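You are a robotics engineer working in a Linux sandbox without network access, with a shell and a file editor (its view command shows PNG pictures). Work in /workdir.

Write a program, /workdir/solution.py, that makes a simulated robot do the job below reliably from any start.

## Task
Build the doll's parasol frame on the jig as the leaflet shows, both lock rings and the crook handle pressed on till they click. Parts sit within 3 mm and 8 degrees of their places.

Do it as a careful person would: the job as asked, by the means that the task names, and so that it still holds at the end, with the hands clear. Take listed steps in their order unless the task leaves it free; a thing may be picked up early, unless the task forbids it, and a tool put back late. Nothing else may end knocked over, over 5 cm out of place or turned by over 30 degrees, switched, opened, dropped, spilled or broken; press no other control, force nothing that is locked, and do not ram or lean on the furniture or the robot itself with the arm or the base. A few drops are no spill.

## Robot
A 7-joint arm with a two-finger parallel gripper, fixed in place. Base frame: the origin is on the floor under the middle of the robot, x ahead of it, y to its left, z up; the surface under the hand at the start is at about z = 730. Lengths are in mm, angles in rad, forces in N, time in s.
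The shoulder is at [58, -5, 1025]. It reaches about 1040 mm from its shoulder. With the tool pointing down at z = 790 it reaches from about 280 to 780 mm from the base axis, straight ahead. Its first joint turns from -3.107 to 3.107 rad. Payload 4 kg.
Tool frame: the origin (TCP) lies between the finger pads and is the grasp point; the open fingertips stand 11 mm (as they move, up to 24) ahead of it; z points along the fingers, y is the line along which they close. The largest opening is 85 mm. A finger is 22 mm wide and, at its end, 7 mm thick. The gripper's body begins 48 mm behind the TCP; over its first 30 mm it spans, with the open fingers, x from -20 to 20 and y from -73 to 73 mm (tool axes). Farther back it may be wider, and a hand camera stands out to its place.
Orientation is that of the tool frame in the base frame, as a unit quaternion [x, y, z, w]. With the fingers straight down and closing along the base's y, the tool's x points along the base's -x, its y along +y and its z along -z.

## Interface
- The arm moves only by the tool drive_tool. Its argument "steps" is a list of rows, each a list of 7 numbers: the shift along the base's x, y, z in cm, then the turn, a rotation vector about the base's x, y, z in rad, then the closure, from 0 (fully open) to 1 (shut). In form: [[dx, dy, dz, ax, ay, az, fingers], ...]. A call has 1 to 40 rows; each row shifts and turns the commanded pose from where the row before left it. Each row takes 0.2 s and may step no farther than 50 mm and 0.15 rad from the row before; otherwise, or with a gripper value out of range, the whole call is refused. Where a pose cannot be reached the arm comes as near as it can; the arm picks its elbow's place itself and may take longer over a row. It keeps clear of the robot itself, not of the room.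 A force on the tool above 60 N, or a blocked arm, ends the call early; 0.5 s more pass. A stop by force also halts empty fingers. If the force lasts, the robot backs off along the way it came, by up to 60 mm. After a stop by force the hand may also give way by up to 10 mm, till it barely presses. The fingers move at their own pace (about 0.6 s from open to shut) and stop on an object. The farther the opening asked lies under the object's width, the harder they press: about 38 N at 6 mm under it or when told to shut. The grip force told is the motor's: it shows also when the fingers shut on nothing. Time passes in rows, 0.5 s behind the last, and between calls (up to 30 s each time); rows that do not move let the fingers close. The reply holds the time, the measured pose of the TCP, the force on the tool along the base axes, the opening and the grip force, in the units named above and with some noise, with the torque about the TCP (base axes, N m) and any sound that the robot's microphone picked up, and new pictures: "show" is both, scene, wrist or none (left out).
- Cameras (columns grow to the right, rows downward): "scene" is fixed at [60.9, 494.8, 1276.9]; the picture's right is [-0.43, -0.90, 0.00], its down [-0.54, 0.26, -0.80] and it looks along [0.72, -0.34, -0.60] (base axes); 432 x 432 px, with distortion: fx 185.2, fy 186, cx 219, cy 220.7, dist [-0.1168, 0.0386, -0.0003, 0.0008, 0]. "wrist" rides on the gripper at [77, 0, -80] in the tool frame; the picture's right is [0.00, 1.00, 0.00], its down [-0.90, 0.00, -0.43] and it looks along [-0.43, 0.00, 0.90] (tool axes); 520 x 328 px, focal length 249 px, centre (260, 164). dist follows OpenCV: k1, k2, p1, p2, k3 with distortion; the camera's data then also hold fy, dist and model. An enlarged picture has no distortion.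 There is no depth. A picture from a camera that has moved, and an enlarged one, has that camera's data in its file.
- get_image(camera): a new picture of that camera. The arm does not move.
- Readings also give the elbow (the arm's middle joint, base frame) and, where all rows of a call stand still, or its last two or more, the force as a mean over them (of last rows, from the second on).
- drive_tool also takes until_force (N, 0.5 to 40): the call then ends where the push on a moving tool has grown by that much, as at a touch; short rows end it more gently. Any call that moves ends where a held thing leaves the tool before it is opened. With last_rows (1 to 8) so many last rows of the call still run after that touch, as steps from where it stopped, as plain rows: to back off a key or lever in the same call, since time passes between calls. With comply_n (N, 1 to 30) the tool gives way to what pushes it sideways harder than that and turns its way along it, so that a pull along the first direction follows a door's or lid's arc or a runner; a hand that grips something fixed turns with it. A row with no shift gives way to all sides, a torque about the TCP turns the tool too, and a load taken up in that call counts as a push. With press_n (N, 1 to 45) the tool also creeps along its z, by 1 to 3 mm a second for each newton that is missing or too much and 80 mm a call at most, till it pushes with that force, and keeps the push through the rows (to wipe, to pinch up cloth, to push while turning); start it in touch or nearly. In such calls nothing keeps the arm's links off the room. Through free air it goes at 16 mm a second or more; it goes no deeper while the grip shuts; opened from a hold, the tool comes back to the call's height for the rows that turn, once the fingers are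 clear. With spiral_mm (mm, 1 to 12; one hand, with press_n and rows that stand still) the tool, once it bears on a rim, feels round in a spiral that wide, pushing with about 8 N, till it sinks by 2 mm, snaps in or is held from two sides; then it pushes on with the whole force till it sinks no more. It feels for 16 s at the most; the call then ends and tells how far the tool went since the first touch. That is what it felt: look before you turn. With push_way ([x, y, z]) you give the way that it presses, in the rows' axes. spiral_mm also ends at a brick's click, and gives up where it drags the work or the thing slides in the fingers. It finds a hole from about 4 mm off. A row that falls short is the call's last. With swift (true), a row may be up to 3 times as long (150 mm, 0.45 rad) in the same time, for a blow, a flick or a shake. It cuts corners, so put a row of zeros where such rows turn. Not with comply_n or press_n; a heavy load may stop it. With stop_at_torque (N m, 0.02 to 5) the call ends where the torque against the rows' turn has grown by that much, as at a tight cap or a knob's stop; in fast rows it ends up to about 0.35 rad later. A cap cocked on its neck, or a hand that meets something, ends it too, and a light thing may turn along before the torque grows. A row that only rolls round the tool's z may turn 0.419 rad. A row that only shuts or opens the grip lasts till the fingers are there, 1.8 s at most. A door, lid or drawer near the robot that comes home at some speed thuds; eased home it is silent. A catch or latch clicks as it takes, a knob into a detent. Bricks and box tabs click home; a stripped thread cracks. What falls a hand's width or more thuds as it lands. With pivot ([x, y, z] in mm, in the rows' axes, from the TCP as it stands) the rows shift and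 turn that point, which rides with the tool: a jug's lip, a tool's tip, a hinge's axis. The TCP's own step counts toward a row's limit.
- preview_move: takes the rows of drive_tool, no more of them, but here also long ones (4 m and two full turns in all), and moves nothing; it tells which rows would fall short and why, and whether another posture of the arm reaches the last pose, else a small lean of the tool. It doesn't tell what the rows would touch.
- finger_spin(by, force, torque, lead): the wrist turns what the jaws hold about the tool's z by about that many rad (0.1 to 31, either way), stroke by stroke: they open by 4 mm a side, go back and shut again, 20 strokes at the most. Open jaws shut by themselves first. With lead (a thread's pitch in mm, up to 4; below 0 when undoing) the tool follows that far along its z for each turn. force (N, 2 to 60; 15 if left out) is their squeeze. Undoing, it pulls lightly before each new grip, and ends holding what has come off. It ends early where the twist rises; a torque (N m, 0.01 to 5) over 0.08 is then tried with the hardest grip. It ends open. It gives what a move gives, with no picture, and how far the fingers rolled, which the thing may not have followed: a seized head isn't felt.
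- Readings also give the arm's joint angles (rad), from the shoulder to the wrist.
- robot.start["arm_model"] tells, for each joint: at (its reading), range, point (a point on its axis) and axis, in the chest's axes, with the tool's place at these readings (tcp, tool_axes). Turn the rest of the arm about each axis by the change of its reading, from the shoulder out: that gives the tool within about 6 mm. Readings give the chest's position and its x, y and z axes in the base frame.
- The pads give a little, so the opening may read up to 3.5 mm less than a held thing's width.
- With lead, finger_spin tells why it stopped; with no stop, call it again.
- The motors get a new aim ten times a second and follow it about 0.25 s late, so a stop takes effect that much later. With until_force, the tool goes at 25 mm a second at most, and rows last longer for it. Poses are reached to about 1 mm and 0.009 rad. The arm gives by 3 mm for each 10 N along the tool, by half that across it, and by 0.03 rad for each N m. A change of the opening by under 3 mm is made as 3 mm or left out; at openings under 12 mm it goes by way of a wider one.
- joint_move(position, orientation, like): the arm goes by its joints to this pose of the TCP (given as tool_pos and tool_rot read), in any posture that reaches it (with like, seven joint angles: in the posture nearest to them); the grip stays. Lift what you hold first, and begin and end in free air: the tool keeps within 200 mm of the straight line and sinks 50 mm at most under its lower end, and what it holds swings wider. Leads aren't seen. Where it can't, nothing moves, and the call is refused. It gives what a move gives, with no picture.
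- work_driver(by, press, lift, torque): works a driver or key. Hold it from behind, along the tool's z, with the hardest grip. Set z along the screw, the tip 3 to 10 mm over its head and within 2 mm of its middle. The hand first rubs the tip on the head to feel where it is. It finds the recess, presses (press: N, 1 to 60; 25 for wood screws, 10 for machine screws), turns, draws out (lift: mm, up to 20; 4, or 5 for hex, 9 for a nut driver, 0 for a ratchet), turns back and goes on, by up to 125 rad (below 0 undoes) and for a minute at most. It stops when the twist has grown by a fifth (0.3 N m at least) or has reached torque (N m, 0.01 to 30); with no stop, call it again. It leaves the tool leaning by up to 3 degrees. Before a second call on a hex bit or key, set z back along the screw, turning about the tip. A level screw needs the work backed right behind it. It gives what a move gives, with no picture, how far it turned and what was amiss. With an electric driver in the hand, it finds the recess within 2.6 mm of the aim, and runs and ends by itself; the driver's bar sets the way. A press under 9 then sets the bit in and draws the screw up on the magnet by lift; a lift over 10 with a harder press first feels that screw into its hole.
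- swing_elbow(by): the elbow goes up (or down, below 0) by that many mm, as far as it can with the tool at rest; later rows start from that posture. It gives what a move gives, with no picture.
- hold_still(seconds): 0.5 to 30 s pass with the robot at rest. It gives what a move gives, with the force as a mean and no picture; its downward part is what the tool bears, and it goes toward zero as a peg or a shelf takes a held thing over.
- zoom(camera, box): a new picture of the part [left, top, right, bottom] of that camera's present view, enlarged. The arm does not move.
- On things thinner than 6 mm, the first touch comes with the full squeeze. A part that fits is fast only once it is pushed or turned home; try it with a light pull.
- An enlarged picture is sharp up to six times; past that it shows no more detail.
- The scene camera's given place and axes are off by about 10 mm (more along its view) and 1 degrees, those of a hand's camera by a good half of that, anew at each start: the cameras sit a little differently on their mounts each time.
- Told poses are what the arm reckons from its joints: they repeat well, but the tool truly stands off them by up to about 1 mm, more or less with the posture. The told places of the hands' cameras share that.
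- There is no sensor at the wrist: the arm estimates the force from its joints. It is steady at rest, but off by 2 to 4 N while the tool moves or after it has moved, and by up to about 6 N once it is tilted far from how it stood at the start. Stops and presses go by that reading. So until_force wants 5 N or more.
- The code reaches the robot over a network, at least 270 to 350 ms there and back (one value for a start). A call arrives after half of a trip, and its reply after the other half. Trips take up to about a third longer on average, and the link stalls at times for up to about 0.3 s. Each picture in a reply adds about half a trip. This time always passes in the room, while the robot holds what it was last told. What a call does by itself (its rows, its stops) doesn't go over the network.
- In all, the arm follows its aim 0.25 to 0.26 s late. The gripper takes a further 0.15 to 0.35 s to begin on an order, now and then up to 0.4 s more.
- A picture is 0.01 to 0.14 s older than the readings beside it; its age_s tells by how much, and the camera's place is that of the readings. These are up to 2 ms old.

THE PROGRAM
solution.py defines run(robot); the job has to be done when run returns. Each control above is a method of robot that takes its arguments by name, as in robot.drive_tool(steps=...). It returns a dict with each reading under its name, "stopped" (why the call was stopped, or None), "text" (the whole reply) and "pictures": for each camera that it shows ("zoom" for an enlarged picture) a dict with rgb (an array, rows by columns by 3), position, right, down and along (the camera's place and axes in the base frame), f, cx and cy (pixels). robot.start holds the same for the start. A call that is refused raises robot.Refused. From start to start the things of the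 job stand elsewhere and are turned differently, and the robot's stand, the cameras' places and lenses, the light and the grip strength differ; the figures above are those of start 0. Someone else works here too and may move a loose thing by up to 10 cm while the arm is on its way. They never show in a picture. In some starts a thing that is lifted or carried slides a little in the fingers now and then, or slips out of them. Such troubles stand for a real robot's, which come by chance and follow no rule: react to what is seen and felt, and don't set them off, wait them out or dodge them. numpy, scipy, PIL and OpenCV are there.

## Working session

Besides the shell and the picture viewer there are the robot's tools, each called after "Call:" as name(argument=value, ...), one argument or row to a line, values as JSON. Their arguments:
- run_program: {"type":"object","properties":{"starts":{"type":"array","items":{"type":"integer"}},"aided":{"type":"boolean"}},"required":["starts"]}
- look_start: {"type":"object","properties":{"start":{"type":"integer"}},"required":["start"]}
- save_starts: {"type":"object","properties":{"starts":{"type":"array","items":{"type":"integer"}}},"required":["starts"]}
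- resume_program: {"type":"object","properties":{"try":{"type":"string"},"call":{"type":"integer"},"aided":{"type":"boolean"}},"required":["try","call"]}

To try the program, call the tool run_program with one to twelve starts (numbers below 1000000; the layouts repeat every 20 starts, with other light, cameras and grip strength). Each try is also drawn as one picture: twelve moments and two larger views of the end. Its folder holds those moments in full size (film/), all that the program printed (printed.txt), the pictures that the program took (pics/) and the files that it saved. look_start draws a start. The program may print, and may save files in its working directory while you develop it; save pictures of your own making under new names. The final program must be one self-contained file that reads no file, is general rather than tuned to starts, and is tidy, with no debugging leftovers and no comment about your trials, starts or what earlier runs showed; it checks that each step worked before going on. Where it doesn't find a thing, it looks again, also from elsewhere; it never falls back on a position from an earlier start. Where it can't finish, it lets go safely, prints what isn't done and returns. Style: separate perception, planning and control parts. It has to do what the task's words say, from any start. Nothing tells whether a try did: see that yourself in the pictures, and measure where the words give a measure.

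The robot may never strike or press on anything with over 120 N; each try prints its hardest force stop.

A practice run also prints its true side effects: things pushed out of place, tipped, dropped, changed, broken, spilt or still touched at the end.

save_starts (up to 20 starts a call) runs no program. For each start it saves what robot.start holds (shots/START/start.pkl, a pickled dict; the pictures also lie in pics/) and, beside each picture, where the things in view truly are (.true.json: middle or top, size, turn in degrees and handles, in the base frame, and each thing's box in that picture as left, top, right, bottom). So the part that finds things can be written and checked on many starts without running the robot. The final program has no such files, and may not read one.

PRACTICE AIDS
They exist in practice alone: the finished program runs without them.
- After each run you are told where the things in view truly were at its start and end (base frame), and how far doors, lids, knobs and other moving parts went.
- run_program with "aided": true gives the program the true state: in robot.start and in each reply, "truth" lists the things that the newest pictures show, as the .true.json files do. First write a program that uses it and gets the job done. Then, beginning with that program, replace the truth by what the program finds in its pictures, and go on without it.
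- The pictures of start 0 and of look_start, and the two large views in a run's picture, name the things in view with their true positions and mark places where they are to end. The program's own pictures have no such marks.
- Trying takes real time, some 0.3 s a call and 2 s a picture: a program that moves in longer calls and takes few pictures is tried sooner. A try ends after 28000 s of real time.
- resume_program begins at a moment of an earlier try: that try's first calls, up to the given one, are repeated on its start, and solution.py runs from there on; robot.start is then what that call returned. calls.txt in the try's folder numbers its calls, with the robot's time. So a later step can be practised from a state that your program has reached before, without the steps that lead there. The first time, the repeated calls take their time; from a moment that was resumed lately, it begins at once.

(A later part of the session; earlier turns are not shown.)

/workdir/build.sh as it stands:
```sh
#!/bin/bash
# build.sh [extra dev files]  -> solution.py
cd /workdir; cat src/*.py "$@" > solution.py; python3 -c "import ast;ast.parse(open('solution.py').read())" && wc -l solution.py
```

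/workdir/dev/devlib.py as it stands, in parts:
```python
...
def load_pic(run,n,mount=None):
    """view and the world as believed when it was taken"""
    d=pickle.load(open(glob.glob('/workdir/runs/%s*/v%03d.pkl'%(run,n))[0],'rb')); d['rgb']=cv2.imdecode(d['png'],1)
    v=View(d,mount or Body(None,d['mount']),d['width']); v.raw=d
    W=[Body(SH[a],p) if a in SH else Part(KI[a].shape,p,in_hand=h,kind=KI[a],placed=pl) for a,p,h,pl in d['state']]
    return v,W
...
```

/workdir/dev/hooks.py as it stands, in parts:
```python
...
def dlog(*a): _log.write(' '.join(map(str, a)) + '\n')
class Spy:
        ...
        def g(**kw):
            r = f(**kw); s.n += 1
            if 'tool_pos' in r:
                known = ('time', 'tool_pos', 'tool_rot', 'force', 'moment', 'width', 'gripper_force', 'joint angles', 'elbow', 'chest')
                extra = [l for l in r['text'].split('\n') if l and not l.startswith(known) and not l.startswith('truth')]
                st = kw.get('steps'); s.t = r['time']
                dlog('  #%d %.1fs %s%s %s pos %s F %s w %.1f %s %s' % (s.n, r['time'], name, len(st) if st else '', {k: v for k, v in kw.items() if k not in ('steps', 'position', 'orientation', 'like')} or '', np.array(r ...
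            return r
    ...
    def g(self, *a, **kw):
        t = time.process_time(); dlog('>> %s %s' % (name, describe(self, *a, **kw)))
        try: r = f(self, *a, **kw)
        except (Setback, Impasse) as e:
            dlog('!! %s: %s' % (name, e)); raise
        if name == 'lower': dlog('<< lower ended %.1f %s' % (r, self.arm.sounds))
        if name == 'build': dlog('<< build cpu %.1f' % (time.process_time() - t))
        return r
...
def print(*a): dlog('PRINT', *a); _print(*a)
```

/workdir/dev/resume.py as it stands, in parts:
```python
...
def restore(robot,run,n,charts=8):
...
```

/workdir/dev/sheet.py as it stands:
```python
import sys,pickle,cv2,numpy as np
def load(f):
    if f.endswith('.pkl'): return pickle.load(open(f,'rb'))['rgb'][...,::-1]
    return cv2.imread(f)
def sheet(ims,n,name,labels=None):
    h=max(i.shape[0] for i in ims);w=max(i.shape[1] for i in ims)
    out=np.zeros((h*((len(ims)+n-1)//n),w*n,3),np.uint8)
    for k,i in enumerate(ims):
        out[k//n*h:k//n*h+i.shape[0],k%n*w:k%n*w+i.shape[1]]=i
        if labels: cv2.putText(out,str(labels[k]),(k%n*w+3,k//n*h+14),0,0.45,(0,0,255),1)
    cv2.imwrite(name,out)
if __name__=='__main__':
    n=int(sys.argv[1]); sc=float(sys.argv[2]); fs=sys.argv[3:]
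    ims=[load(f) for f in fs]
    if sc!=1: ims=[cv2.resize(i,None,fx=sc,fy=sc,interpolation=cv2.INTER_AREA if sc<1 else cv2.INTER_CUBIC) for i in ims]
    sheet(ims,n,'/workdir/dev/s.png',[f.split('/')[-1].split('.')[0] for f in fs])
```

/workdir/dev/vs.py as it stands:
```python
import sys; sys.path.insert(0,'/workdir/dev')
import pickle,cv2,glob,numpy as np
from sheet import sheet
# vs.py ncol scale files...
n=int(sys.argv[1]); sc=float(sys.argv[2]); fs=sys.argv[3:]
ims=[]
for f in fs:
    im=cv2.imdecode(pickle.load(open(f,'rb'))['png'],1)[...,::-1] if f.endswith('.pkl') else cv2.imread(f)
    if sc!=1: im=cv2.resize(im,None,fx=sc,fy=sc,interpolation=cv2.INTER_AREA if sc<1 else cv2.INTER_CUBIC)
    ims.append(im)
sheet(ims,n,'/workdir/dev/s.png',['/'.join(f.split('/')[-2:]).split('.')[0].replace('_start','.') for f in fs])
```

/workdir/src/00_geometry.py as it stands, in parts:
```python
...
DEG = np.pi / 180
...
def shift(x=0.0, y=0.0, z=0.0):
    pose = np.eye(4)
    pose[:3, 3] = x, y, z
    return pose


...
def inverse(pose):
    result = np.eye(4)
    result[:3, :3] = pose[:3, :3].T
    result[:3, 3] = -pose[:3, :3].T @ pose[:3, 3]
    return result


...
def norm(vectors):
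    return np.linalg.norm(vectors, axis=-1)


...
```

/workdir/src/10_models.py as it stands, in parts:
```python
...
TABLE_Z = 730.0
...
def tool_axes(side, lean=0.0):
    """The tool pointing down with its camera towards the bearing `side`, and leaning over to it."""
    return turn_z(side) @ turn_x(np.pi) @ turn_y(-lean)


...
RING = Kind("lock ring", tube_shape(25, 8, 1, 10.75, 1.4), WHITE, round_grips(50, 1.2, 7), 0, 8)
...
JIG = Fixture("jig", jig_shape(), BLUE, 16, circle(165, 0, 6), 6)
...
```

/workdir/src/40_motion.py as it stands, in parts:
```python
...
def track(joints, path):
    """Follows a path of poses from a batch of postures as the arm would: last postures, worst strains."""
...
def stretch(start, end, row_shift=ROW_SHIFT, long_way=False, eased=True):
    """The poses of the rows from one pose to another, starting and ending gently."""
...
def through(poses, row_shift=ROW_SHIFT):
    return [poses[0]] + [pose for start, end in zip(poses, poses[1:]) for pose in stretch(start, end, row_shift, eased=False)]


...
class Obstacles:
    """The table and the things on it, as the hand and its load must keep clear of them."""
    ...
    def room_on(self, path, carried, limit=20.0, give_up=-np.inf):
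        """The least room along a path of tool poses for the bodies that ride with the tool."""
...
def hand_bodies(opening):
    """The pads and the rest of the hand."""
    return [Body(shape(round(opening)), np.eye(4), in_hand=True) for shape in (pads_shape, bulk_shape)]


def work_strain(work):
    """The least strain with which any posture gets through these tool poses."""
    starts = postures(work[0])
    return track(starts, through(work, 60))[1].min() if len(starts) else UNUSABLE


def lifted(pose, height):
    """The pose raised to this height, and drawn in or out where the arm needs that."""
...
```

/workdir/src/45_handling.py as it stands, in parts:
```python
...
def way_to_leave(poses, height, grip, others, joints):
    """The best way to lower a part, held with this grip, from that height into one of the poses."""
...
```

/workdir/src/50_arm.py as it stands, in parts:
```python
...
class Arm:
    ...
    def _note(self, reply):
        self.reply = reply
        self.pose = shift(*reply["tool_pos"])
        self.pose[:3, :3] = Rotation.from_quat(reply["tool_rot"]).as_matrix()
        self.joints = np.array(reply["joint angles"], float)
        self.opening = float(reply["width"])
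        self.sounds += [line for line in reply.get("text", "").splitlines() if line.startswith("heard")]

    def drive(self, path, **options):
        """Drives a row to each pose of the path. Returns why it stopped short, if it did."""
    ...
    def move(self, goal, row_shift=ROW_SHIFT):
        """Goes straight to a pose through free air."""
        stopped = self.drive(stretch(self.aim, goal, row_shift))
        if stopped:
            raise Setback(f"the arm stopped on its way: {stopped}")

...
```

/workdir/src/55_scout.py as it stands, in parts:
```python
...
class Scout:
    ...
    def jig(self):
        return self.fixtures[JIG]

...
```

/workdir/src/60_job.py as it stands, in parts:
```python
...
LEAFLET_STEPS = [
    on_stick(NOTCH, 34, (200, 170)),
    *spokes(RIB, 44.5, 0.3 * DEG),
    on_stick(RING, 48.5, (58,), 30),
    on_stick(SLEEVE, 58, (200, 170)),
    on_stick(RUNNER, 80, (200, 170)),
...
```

```bash
cd /workdir && grep -v "^  #" runs/017_start4/log.txt | cut -c1-170;  python3 dev/vs.py 3 1 runs/017_start4/v0*.pkl
```

```text
>> take crook handle at [612.2  239.14 773.67] tilt 4 w 13 lean 0 cost -0.3 waycost 0.3
  pic1 #2 zoom 3.1 view-aim [-0.48 -0.35 -0.96] view-pose [-0.92 -0.2   0.65] q [ 0.01  1.1  -0.98  1.14  0.8   1.31  1.48]
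fit1 take crookhandle score 0.80 d [ 0.62 -0.53 -1.97 -0.21  0.3   0.2 ] spread [0.2  0.07 0.18 0.1  0.23 0.15]
  pic2 #8 zoom 2.1 view-aim [-0.57 -0.37  0.61] view-pose [-0.68 -0.11 -0.01] q [ 0.41  0.65 -1.1   1.43  0.58  1.41  0.84]
fit2 sight best crookhandle(held) score 0.65 ev 3.4 d [ 0.05 -0.02  0.02  0.74  0.18  1.54] mid [ 3.95 -0.02 57.66] tilt 179 | 0.64/3.3/179 0.65/3.4/179 0.63/3.3/179 0.63
fit3 sight crookhandle(held) score 0.64 d [ 0.04 -0.09  0.01  0.4   0.1   0.94] spread [0.11 0.05 0.13 0.14 0.13 0.24]
fit4 sight crookhandle(held) score 0.64 d [0.   0.06 0.02 0.33 0.08 0.52] spread [0.12 0.05 0.14 0.14 0.14 0.24]
fit4 sight jig score 0.76 d [ 0.07  0.09 -0.03  0.    0.    0.  ] spread [0.12 0.07 0.2  0.   0.   0.  ]
tool [307.72 402.7  971.63]
  pic3 #10 zoom 1.9 view-aim [-0.1  -0.29  0.28] view-pose [-1.08 -0.08  0.31] q [ 0.41  0.68 -1.1   1.45  0.6   1.39  0.81]
h 19.0 got 19.17044871152268 [0.0, -0.4, -0.2] []
h 17.5 got 17.97044871152275 [0.3, 0.3, 0.4] []
h 16.0 got 15.97044871152275 [-0.2, 0.4, 1.7] []
h 14.5 got 14.870448711522727 [-0.2, -0.4, 1.6] []
h 13.0 got 12.570448711522772 [0.1, -0.2, 1.3] []
h 11.5 got 12.070448711522772 [0.8, 0.2, 1.4] []
h 10.0 got 9.670448711522681 [0.7, -0.5, -0.4] []
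h 8.5 got 8.97044871152275 [0.5, -0.1, 0.1] []
h 7.0 got 6.770448711522704 [0.5, 0.0, -0.2] []
h 5.5 got 5.870448711522727 [1.7, 0.8, 0.1] []
h 4.0 got 4.170448711522681 [1.3, 0.5, 0.6] []
  pic4 #22 zoom 1.9 view-aim [ 0.15 -0.07  0.45] view-pose [-0.73  0.13  0.28] q [ 0.41  0.7  -1.09  1.47  0.61  1.36  0.8 ]
h 2.5 got 2.570448711522772 [1.8, 0.2, 0.0] []
h 1.0 got 1.2704487115227039 [0.0, 0.4, -0.5] []
h -0.5 got 0.3704487115227266 [0.6, -0.3, 3.6] []
h -2.0 got 0.17044871152268115 [0.5, -0.9, 5.3] []
h -3.5 got -0.029551288477250637 [0.3, -1.9, 9.2] []
h -5.0 got -0.029551288477250637 [0.1, -4.0, 11.6] []
h -6.5 got -0.12955128847727337 [0.0, -2.4, 12.2] []
h -8.0 got -0.4295512884772279 [-0.3, -4.6, 16.5] []
h -9.5 got -0.4295512884772279 [-0.1, -3.2, 18.1] []
h -11.0 got -1.429551288477228 [-0.4, -6.7, 20.7] ['heard: snap']
  pic5 #33 zoom 1.9 view-aim [ 0.01 -0.42  9.98] view-pose [-0.77  0.28  0.41] q [ 0.41  0.7  -1.08  1.49  0.62  1.34  0.79]
  pic6 #39 zoom 3.2 view-aim [-0.18  0.39  0.05] view-pose [-1.09  0.42  0.54] q [ 0.6   0.79 -0.58  0.85  0.08  1.91 -0.82]
  pic7 #42 zoom 2.7 view-aim [-0.43  0.66  0.33] view-pose [-0.73  0.13  0.35] q [-0.15  0.57 -1.91  2.18 -1.8  -1.1  -1.56]
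```

View /workdir/dev/s.png

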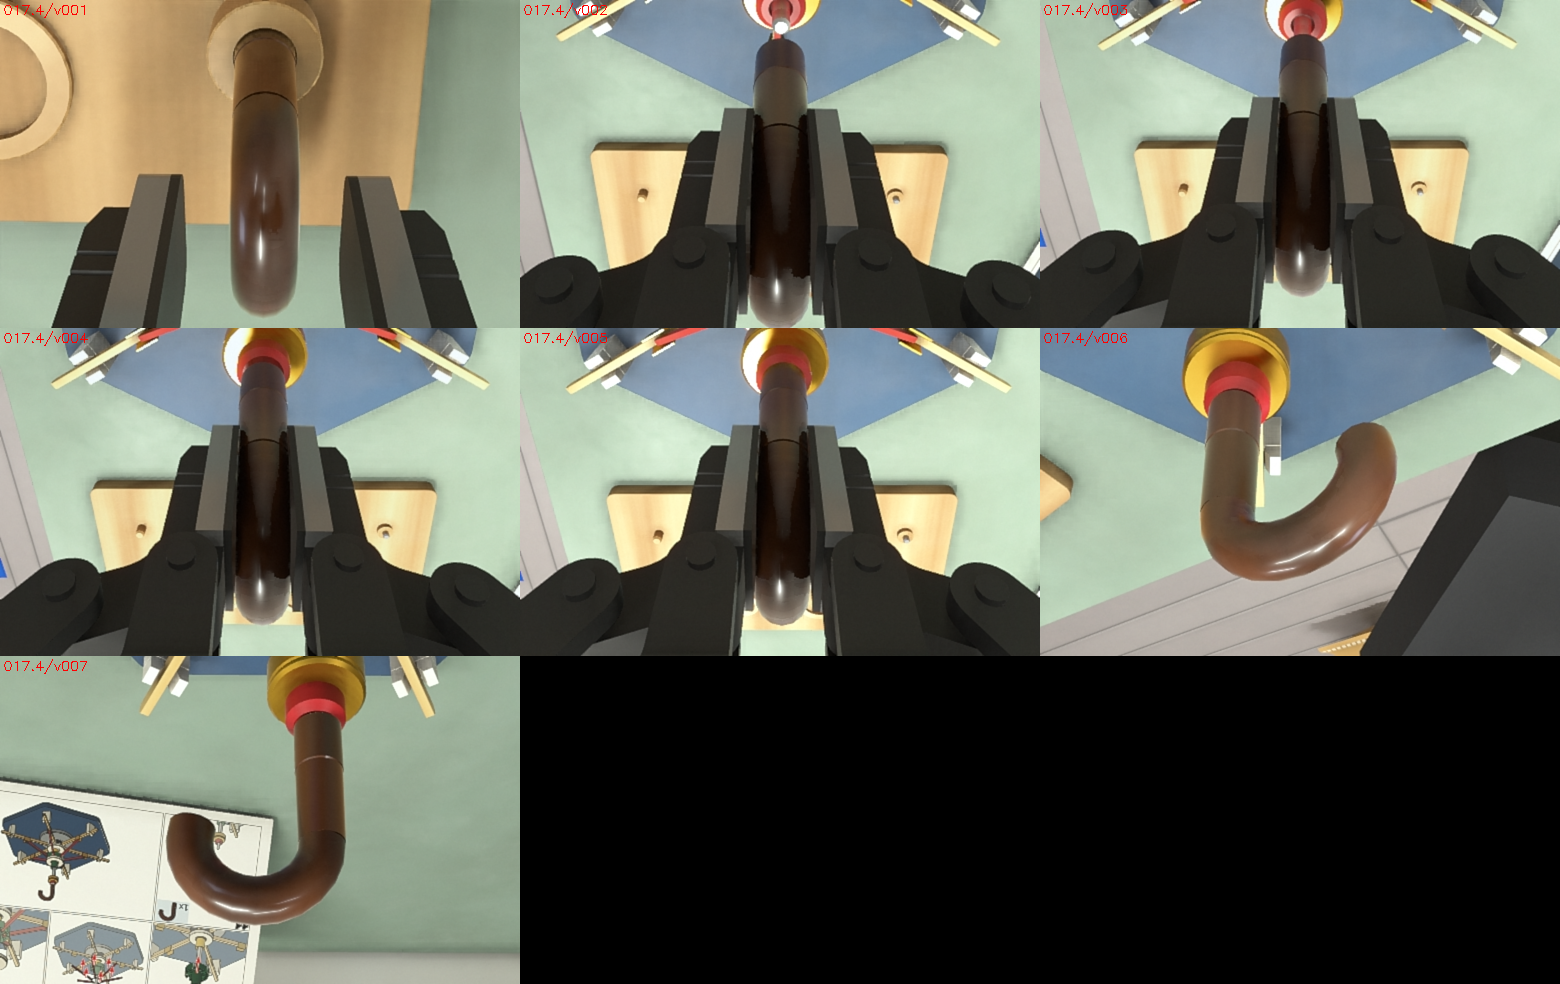

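```bash
cd /workdir
cut -c1-260 runs/015_start10/log.txt | head -30; grep "^  pic" runs/015_start4/log.txt | sed 's/.* q //' | awk 'NR%2==1' | head -50 | paste - - 
```

```text
>> overview 
  #1 7.0s drive_tool30  pos [ 410.6 -286.5 1150.2] F [ 0.7  1.1 -1.7] w 85.1  joints allow a turn about the tool's z of: [4.189, -2.793]
  pic1 #2 zoom 1.0 view-aim [0.66 1.   0.27] view-pose [-0.37  0.71  0.07] q [-1.57 -0.12 -0.71  1.8  -0.29  0.81  0.35]
  #3 10.1s drive_tool8  pos [ 498.8  -43.5 1150.4] F [-0.3  0.4 -0.3] w 85.1  joints allow a turn about the tool's z of: [4.189, 0.0]
  pic2 #4 zoom 1.0 view-aim [0.39 0.56 0.48] view-pose [-0.31  0.48  0.08] q [-1.43 -0.27 -0.97  1.82 -0.53  0.89  0.53]
  #5 14.6s drive_tool8  pos [ 453.6  211.  1150. ] F [-0.4  1.3 -1.8] w 85.1  joints allow a turn about the tool's z of: [4.189, 0.0]
  pic3 #6 zoom 1.0 view-aim [-0.12  0.4   0.3 ] view-pose [-0.57  0.7   0.3 ] q [-1.48 -0.77 -0.9   1.81 -1.14  1.46  0.97]
  #7 17.5s drive_tool8  pos [ 310.4  379.9 1150.2] F [-0.9  1.2 -1.9] w 85.1  out of reach, approached as far as the arm can: row 7 (row 7: the arm would meet the robot's body; short by 22.0 mm and 0.035 rad) | joints allow a turn about the tool's z of: [4.014
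!! overview: the arm stopped on its way: fell short
PRINT Stopped: the arm stopped on its way: fell short
PRINT Not done: notch, rib, rib, rib, rib, rib, rib, lock ring, sleeve, runner, stretcher, stretcher, stretcher, stretcher, stretcher, stretcher, lock ring, tip cup, collar, crook handle
[-0.47 -0.12  0.24  1.83 -0.06  0.78  0.14]	[ 0.05 -0.12 -0.41  1.83 -0.04  0.78 -0.01]
[ 0.62  0.07 -1.1   1.69  0.27  0.8  -0.34]	[ 0.06  0.61 -1.    1.74  0.15  0.87 -2.05]
[ 0.59  1.02 -1.23  1.15  0.82  1.83 -0.33]	[-0.28  0.69 -1.17  1.57  0.67  1.25 -0.19]
[-0.37  0.58 -0.97  2.11  0.61  0.85 -0.71]	[-0.33  0.52 -0.55  1.93  0.27  0.78 -1.66]
[-0.37  0.88 -0.85  1.54  0.69  1.13 -0.39]	[-0.1   0.78 -0.96  2.05  0.93  1.1  -0.38]
[ 0.69  1.   -1.18  2.11  1.68  1.49  0.67]	[ 0.42  0.73 -0.56  1.76  0.33  0.74 -1.88]
[ 1.2   1.25 -0.81  0.67  0.68  1.52 -0.69]	[ 0.49  0.95 -0.79  1.36  0.57  1.19 -1.07]
[ 0.68  1.07 -0.9   1.25  0.78  1.33 -0.28]	[ 1.34  1.28 -0.81  0.56  0.72  1.52 -0.75]
[ 0.62  1.   -1.1   1.59  0.99  1.23  0.39]	[ 0.45  1.03 -1.27  1.92  1.19  1.17  1.19]
[ 1.51  1.34 -0.73  0.35  0.7   1.54 -0.77]	[ 0.21  1.3  -1.63  1.91  1.29  1.53  2.33]
[ 1.02  0.81 -0.69  1.31  0.89  1.76  0.57]	[ 0.59  0.99 -0.55  1.47  1.06  1.4   0.55]
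[ 0.99  0.84 -0.74  1.78  1.22  1.36  0.55]	[ 0.58  0.48 -1.07  1.89  1.11  1.15  1.27]
[ 1.46  0.66 -0.19  1.89  0.82  0.44 -1.35]	[ 0.74  0.57 -0.09  1.74 -0.12  0.82 -1.53]
[ 0.72  0.8  -0.31  1.4   0.15  1.09 -0.77]	[ 1.55  0.73 -0.25  1.72  0.78  0.58 -1.38]
[ 0.76  0.89 -0.64  1.28  0.53  1.29 -0.13]	[ 0.72  0.89 -0.9   1.56  0.83  1.19  0.51]
[ 1.72  0.8  -0.14  1.54  0.61  0.65 -1.3 ]	[ 0.52  0.76 -1.07  1.91  0.98  1.    1.35]
[ 0.15  0.96 -1.35  2.01  1.16  1.05  2.43]	[ 0.27  0.94 -0.66  1.6   1.03  1.34  0.48]
[ 0.67  0.73 -1.03  2.    1.38  1.18  0.97]	[ 0.42  0.7  -1.08  1.51  0.63  1.32  0.8 ]
[ 0.18  1.   -0.77  1.31  0.71  1.11  0.54]	[ 0.41  0.7  -1.09  1.49  0.63  1.33  0.79]
[ 0.41  0.65 -1.1   1.42  0.58  1.42  0.84]	[ 0.39  0.67 -1.12  1.43  0.59  1.41  0.89]
```

```bash
cd /workdir/dev && cat > p1.py <<'E'
from devlib import *
import time
v,W=load_pic('015_start4',40); q=np.array([0.32,1.19,-1.,1.41,1.1,1.78,0.08])
ring=min([p for p in W if getattr(p,'kind',None) is RING],key=lambda p:norm(p.middle-[448,204,752]))
start=v.tool.copy(); grip=[g for g in RING.grips if abs(np.arccos(-g.pose[2,2])/DEG-38)<1][0]
ring.pose=inverse(grip.pose); ring.in_hand=True
O=Obstacles([b for b in W if b is not ring]); jig=[b for b in W if b.shape is JIG.shape][0]; step=LEAFLET_STEPS[7]
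way=way_to_leave([jig.pose@step.place@t for t in RING.twins],step.height,grip,O,q); print(way.cost,way.joints,way.path[0][:3,3])
carried=hand_bodies(50)+[ring]; goal=way.path[0]
print('ends',O.room_on([start],carried),O.room_on([goal],carried),'least',work_strain(way.path))
for h in [0,goal[2,3],*(TABLE_Z+np.array([240,290,340]))]:
    C=[start,lifted(start,h),lifted(goal,h),goal]
    path=[p for a,b in zip(C,C[1:]) for p in stretch(a,b)]
    arr,ow=track(np.array([q]),path)
    print(h,[c[:3,3].round() for c in C],ow,arr,[round(O.room_on(stretch(a,b,14,False,False),carried),1) for a,b in zip(C,C[1:])],track(arr,through(way.path,60))[1])
E
python3 p1.py
```

```text
1.238767482900844 [ 0.93  1.11 -0.86  1.45  1.13  1.65  0.28] [300.65 408.69 961.68]
ends 20.0 12.211734111091582 least 0.12509662863162632
0 [array([449., 209., 811.]), array([449., 209., 811.]), array([301., 409., 962.]), array([301., 409., 962.])] [1001.73] [[ 0.83  1.01 -1.17  1.33  1.14  2.    0.37]] [20.0, np.float64(-2.3), np.float64(12.2)] [1001.87]
961.6759743926035 [array([449., 209., 811.]), array([449., 209., 962.]), array([301., 409., 962.]), array([301., 409., 962.])] [1001.52] [[ 0.31  0.99 -1.09  1.31  0.99  1.98  0.21]] [20.0, np.float64(7.0), np.float64(12.2)] [1001.91]
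970.0 [array([449., 209., 811.]), array([449., 209., 970.]), array([301., 409., 970.]), array([301., 409., 962.])] [1001.64] [[ 0.31  0.98 -1.09  1.3   0.99  1.99  0.22]] [20.0, np.float64(15.3), np.float64(12.2)] [1001.9]
1020.0 [array([449., 209., 811.]), array([ 449.,  209., 1020.]), array([ 301.,  409., 1020.]), array([301., 409., 962.])] [1001.96] [[ 0.31  0.95 -1.1   1.28  0.98  2.02  0.24]] [20.0, 20.0, np.float64(12.2)] [1001.89]
1070.0 [array([449., 209., 811.]), array([ 449.,  209., 1070.]), array([ 301.,  409., 1070.]), array([301., 409., 962.])] [1002.11] [[ 0.31  0.94 -1.1   1.27  0.97  2.04  0.25]] [20.0, 20.0, np.float64(12.2)] [1001.89]
```

```bash
cd /workdir && cat > dev/r1.py <<'E'
def run(robot):
    arm=Arm(robot)
    def show(tag,r): dlog(tag,r.get('time'),np.array(r['joint angles']),np.array(r['elbow']),np.array(r['tool_pos']),r['stopped'],[l for l in r['text'].split('\n')][-2:])
    show('start',robot.start)
    r=robot.swing_elbow(by=300); show('up',r); arm._note(r); dlog(r['text'])
    r=robot.swing_elbow(by=300); show('up',r); arm._note(r)
    r=robot.swing_elbow(by=-40); show('down',r); arm._note(r)
    r=robot.swing_elbow(by=-100); show('down',r); arm._note(r)
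    arm.move(shift(450,209,1000)@tool_axes(2.0,38*DEG)); show('mv',arm.reply)
    r=robot.swing_elbow(by=300); show('up',r); arm._note(r)
    for rows in ([[0,0,1,0,0,0,0]],[[0,0,1,0,0,0,0],[50,0,0,0,0,0,0]],[[0,0,0,0,0,3.,0],[0,0,0,0,0,1.,0]],[[-30,-20,0,0,0,0,0]]):
        r=robot.preview_move(steps=rows); dlog({k:v for k,v in r.items() if k!='truth'})
    for side in (1.0,0.5,0.0):
        g=shift(500,209,1000)@tool_axes(side,38*DEG); p=stretch(arm.aim,g); pred=track(np.array([arm.joints]),p)
        st=arm.drive(p); show('mv %s'%st,arm.reply); dlog('   predicted',pred)
    r=robot.swing_elbow(by=300); show('up',r); arm._note(r)
    for side in (1.5,2.5,3.2,3.8,4.2):
        g=shift(500,209,1000)@tool_axes(side,20*DEG); p=stretch(arm.aim,g); pred=track(np.array([arm.joints]),p)
        st=arm.drive(p); show('mv %s'%st,arm.reply); dlog('   predicted',pred)
    r=robot.swing_elbow(by=300); show('up',r); arm._note(r)
E
./build.sh dev/hooks.py dev/r1.py
```

```text
1960 solution.py
```

Call:
run_program(
  starts=[10],
  aided=true,
)

```text
start 10: the program ran to its end; ended at 36 s after 20 calls; force stops 0; side effects: none; picture: runs/018_start10/film.png
truly, at the start (base frame, mm): short black notch middle [442.0, -73.0, 754.0], turned -90.0 degrees; yellow stop sleeve middle [582.0, -73.0, 753.0], turned -90.0 degrees; tall green runner middle [533.0, -241.0, 752.0], turned -85.0 degrees; gold tip cup middle [730.0, -117.0, 736.0], turned 156.0 degrees; red collar middle [652.0, -73.0, 751.0], turned -90.0 degrees; long bamboo rib middle [601.0, 573.0, 760.0], turned -7.0 degrees; red stretcher middle [463.0, 589.0, 755.0], turned -7.0 degrees; long bamboo rib middle [597.0, 540.0, 760.0], turned -7.0 degrees; red stretcher middle [460.0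, 555.0, 755.0], turned -7.0 degrees; long bamboo rib middle [593.0, 506.0, 760.0], turned -7.0 degrees; red stretcher middle [456.0, 522.0, 755.0], turned -7.0 degrees; long bamboo rib middle [590.0, 472.0, 760.0], turned -7.0 degrees; red stretcher middle [452.0, 488.0, 755.0], turned -7.0 degrees; long bamboo rib middle [586.0, 438.0, 760.0], turned -7.0 degrees; red stretcher middle [448.0, 454.0, 755.0], turned -7.0 degrees; long bamboo rib middle [582.0, 405.0, 760.0], turned -7.0 degrees
truly, at the end (base frame, mm): short black notch middle [442.0, -73.0, 754.0], turned -90.0 degrees; yellow stop sleeve middle [582.0, -73.0, 753.0], turned -90.0 degrees; tall green runner middle [533.0, -241.0, 752.0], turned -85.0 degrees; long bamboo rib middle [601.0, 573.0, 760.0], turned -7.0 degrees; red stretcher middle [463.0, 589.0, 755.0], turned -7.0 degrees; long bamboo rib middle [597.0, 540.0, 760.0], turned -7.0 degrees; red stretcher middle [460.0, 555.0, 755.0], turned -7.0 degrees; long bamboo rib middle [593.0, 506.0, 760.0], turned -7.0 degrees; red stretcher middle [456.0, 522.0, 755.0], turned -7.0 degrees; long bamboo rib middle [590.0, 472.0, 760.0], turned -7.0 degrees; red stretcher middle [452.0, 488.0, 755.0], turned -7.0 degrees; long bamboo rib middle [586.0, 438.0, 760.0], turned -7.0 degrees; red stretcher middle [448.0, 454.0, 755.0], turned -7.0 degrees; long bamboo rib middle [582.0, 405.0, 760.0], turned -7.0 degrees; red stretcher middle [444.0, 420.0, 755.0], turned -7.0 degrees; white lock ring middle [512.0, -73.0, 752.0], turned -90.0 degrees
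```

```bash
cd /workdir && cut -c1-700 runs/018_start10/log.txt | grep -v "^truth"
```

```text
start 0.0 [-0.54  0.47 -1.26  1.47  0.45  1.52  2.43] [ 213.  -103.9 1402.9] [ 447.4  105.8 1081.9] None ['chest position: [-0.0, 0.1, 1024.8]', 'chest axes: [[1.0, 0.0004, 0.0], [-0.0004, 1.0, 0.0], [0.0, 0.0, 1.0]]']
up 2.0 [-0.3   0.3  -0.76  1.48  0.21  1.45  2.67] [ 172.   -41.9 1428. ] [ 447.4  105.8 1082. ] None ['chest position: [-0.0, 0.1, 1024.8]', 'chest axes: [[1.0, 0.0, 0.0], [0.0, 1.0, 0.0], [0.0, 0.0, 1.0]]']
time: 2.0
tool_pos: [447.4, 105.8, 1082.0]
tool_rot: [0.0, 1.0, 0.0, 0.0]
force: [-0.4, 0.6, -1.1]
moment: [-0.01, -0.1, 0.01]
width: 85.1
gripper_force: 0.2
joint angles: [-0.297, 0.298, -0.764, 1.477, 0.206, 1.45, 2.67]
elbow: [172.0, -41.9, 1428.0]
out of reach, approached as far as the arm can: row 1
chest position: [-0.0, 0.1, 1024.8]
chest axes: [[1.0, 0.0, 0.0], [0.0, 1.0, 0.0], [0.0, 0.0, 1.0]]
up 3.7 [-0.04  0.24 -0.39  1.49  0.09  1.43  2.78] [ 157.8  -10.  1434. ] [ 447.2  106.  1081.9] None ['chest position: [-0.0, 0.1, 1024.8]', 'chest axes: [[1.0, 0.0, 0.0], [0.0, 1.0, 0.0], [0.0, 0.0, 1.0]]']
down 6.6 [-0.56  0.5  -1.32  1.47  0.48  1.54  2.4 ] [ 221.  -113.1 1396.9] [ 447.5  105.3 1081.7] None ['chest position: [-0.0, 0.1, 1024.8]', 'chest axes: [[1.0, 0.0, 0.0], [0.0, 1.0, 0.0], [0.0, 0.0, 1.0]]']
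down 8.8 [-0.53  0.86 -1.84  1.47  0.86  1.84  2.  ] [ 325.9 -170.9 1302.9] [ 447.4  105.7 1081.8] None ['chest position: [-0.0, 0.1, 1024.8]', 'chest axes: [[1.0, 0.0, 0.0], [0.0, 1.0, 0.0], [0.0, 0.0, 1.0]]']
mv 12.1 [ 0.35  0.73 -0.96  1.49  0.99  1.8   0.58] [ 323.    88.1 1340.8] [ 449.3  209.3 1000. ] None ['chest position: [-0.0, 0.1, 1024.8]', 'chest axes: [[1.0, 0.0, 0.0], [0.0, 1.0, 0.0], [0.0, 0.0, 1.0]]']
up 14.8 [ 0.82  0.53 -0.11  1.51  0.63  1.48  0.9 ] [ 209.9  152.9 1387.2] [ 449.4  209.  1000. ] None ['chest position: [-0.0, 0.1, 1024.8]', 'chest axes: [[1.0, 0.0, 0.0], [0.0, 1.0, 0.0], [0.0, 0.0, 1.0]]']
{'stopped': None, 'text': 'every row is in reach', 'every row is in reach': '', 'pictures': {}}
{'stopped': None, 'text': 'would fall short: row 2 (row 2: joint 4 at its end (1 is at the shoulder); short by 223.0 mm and 0.0 rad; no clear posture reaches the last pose from here)', 'would fall short': 'row 2 (row 2: joint 4 at its end (1 is at the shoulder); short by 223.0 mm and 0.0 rad; no clear posture reaches the last pose from here)', 'pictures': {}}
{'stopped': None, 'text': 'would fall short: row 1, 2 (row 1: joint 6, 7 at its end (1 is at the shoulder); short by 2.0 mm and 0.332 rad; another posture of the arm reaches the last pose)', 'would fall short': 'row 1, 2 (row 1: joint 6, 7 at its end (1 is at the shoulder); short by 2.0 mm and 0.332 rad; another posture of the arm reaches the last pose)', 'pictures': {}}
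{'stopped': None, 'text': "would fall short: row 1 (row 1: the arm would meet the robot's body; short by 51.0 mm and 0.0 rad; no clear posture reaches the last pose from here)", 'would fall short': "row 1 (row 1: the arm would meet the robot's body; short by 51.0 mm and 0.0 rad; no clear posture reaches the last pose from here)", 'pictures': {}}
mv None 19.3 [0.72 0.94 0.36 0.74 0.09 2.05 0.63] [ 319.7  222.1 1269.8] [498.3 209.3 999.8] None ['chest position: [-0.0, 0.1, 1024.8]', 'chest axes: [[1.0, 0.0, 0.0], [0.0, 1.0, 0.0], [0.0, 0.0, 1.0]]']
   predicted (array([[0.67, 0.89, 0.07, 0.82, 0.29, 2.  , 0.59]]), array([1001.83]))
mv fell short 20.6 [0.73 0.95 0.41 0.73 0.04 2.06 0.63] [ 319.9  223.9 1268.2] [ 498.8  209.2 1000.6] None ['chest position: [-0.0, 0.1, 1024.8]', 'chest axes: [[1.0, 0.0, 0.0], [0.0, 1.0, 0.0], [0.0, 0.0, 1.0]]']
   predicted (array([[0.69, 0.97, 0.36, 0.68, 0.05, 2.1 , 0.58]]), array([1003.22]))
mv fell short 21.9 [0.71 0.93 0.38 0.73 0.04 2.05 0.58] [ 321.1  218.1 1273. ] [ 498.7  209.7 1003. ] None ['chest position: [-0.0, 0.1, 1024.8]', 'chest axes: [[1.0, 0.0, 0.0], [0.0, 1.0, 0.0], [0.0, 0.0, 1.0]]']
   predicted (array([[0.71, 0.96, 0.42, 0.7 , 0.01, 2.09, 0.59]]), array([1002.99]))
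up 23.0 [0.71 0.93 0.38 0.74 0.04 2.05 0.58] [ 319.9  218.1 1272.8] [ 498.5  209.5 1002.7] None ['chest position: [-0.0, 0.1, 1024.8]', 'chest axes: [[1.0, 0.0, 0.0], [0.0, 1.0, 0.0], [0.0, 0.0, 1.0]]']
mv None 25.3 [0.74 0.61 0.24 1.22 0.15 1.52 0.95] [ 243.9  160.9 1368. ] [499.4 208.4 999.8] None ['chest position: [-0.0, 0.1, 1024.8]', 'chest axes: [[1.0, 0.0, 0.0], [0.0, 1.0, 0.0], [0.0, 0.0, 1.0]]']
   predicted (array([[0.73, 0.91, 0.37, 0.78, 0.06, 2.01, 0.6 ]]), array([1001.95]))
mv None 28.2 [0.66 0.39 0.01 1.59 0.38 1.09 1.7 ] [ 187.9   92.8 1414.9] [499.5 208.4 999.4] None ['chest position: [-0.0, 0.1, 1024.8]', 'chest axes: [[1.0, 0.0, 0.0], [0.0, 1.0, 0.0], [0.0, 0.0, 1.0]]']
   predicted (array([[0.68, 0.39, 0.04, 1.59, 0.36, 1.09, 1.7 ]]), array([0.14]))
mv None 30.6 [ 0.43  0.27 -0.13  1.77  0.28  0.81  2.48] [ 163.1   42.  1431. ] [ 500.4  208.6 1000.1] None ['chest position: [-0.0, 0.1, 1024.8]', 'chest axes: [[1.0, 0.0, 0.0], [0.0, 1.0, 0.0], [0.0, 0.0, 1.0]]']
   predicted (array([[ 0.42,  0.27, -0.16,  1.76,  0.29,  0.82,  2.47]]), array([0.1]))
mv None 33.1 [-0.3   0.39 -0.93  1.77  0.38  0.8   3.05] [ 205.2  -53.2 1416. ] [499.4 208.7 999.6] None ['chest position: [-0.0, 0.1, 1024.8]', 'chest axes: [[1.0, 0.0, 0.0], [0.0, 1.0, 0.0], [0.0, 0.0, 1.0]]']
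   predicted (array([[ 0.25,  0.26, -0.25,  1.79,  0.13,  0.76,  3.  ]]), array([1001.56]))
mv None 35.0 [-0.55  0.85 -1.59  1.71  0.88  1.14  3.06] [ 320.1 -172.  1308. ] [500.  208.8 999.2] None ['chest position: [-0.0, 0.1, 1024.8]', 'chest axes: [[1.0, 0.0, 0.0], [0.0, 1.0, 0.0], [0.0, 0.0, 1.0]]']
   predicted (array([[-0.32,  0.4 , -0.95,  1.76,  0.37,  0.81,  3.11]]), array([1002.83]))
up 36.2 [-0.55  0.85 -1.59  1.71  0.88  1.14  3.05] [ 319.9 -170.9 1308. ] [499.8 208.9 999.1] None ['chest position: [-0.0, 0.1, 1024.8]', 'chest axes: [[1.0, 0.0, 0.0], [0.0, 1.0, 0.0], [0.0, 0.0, 1.0]]']
```

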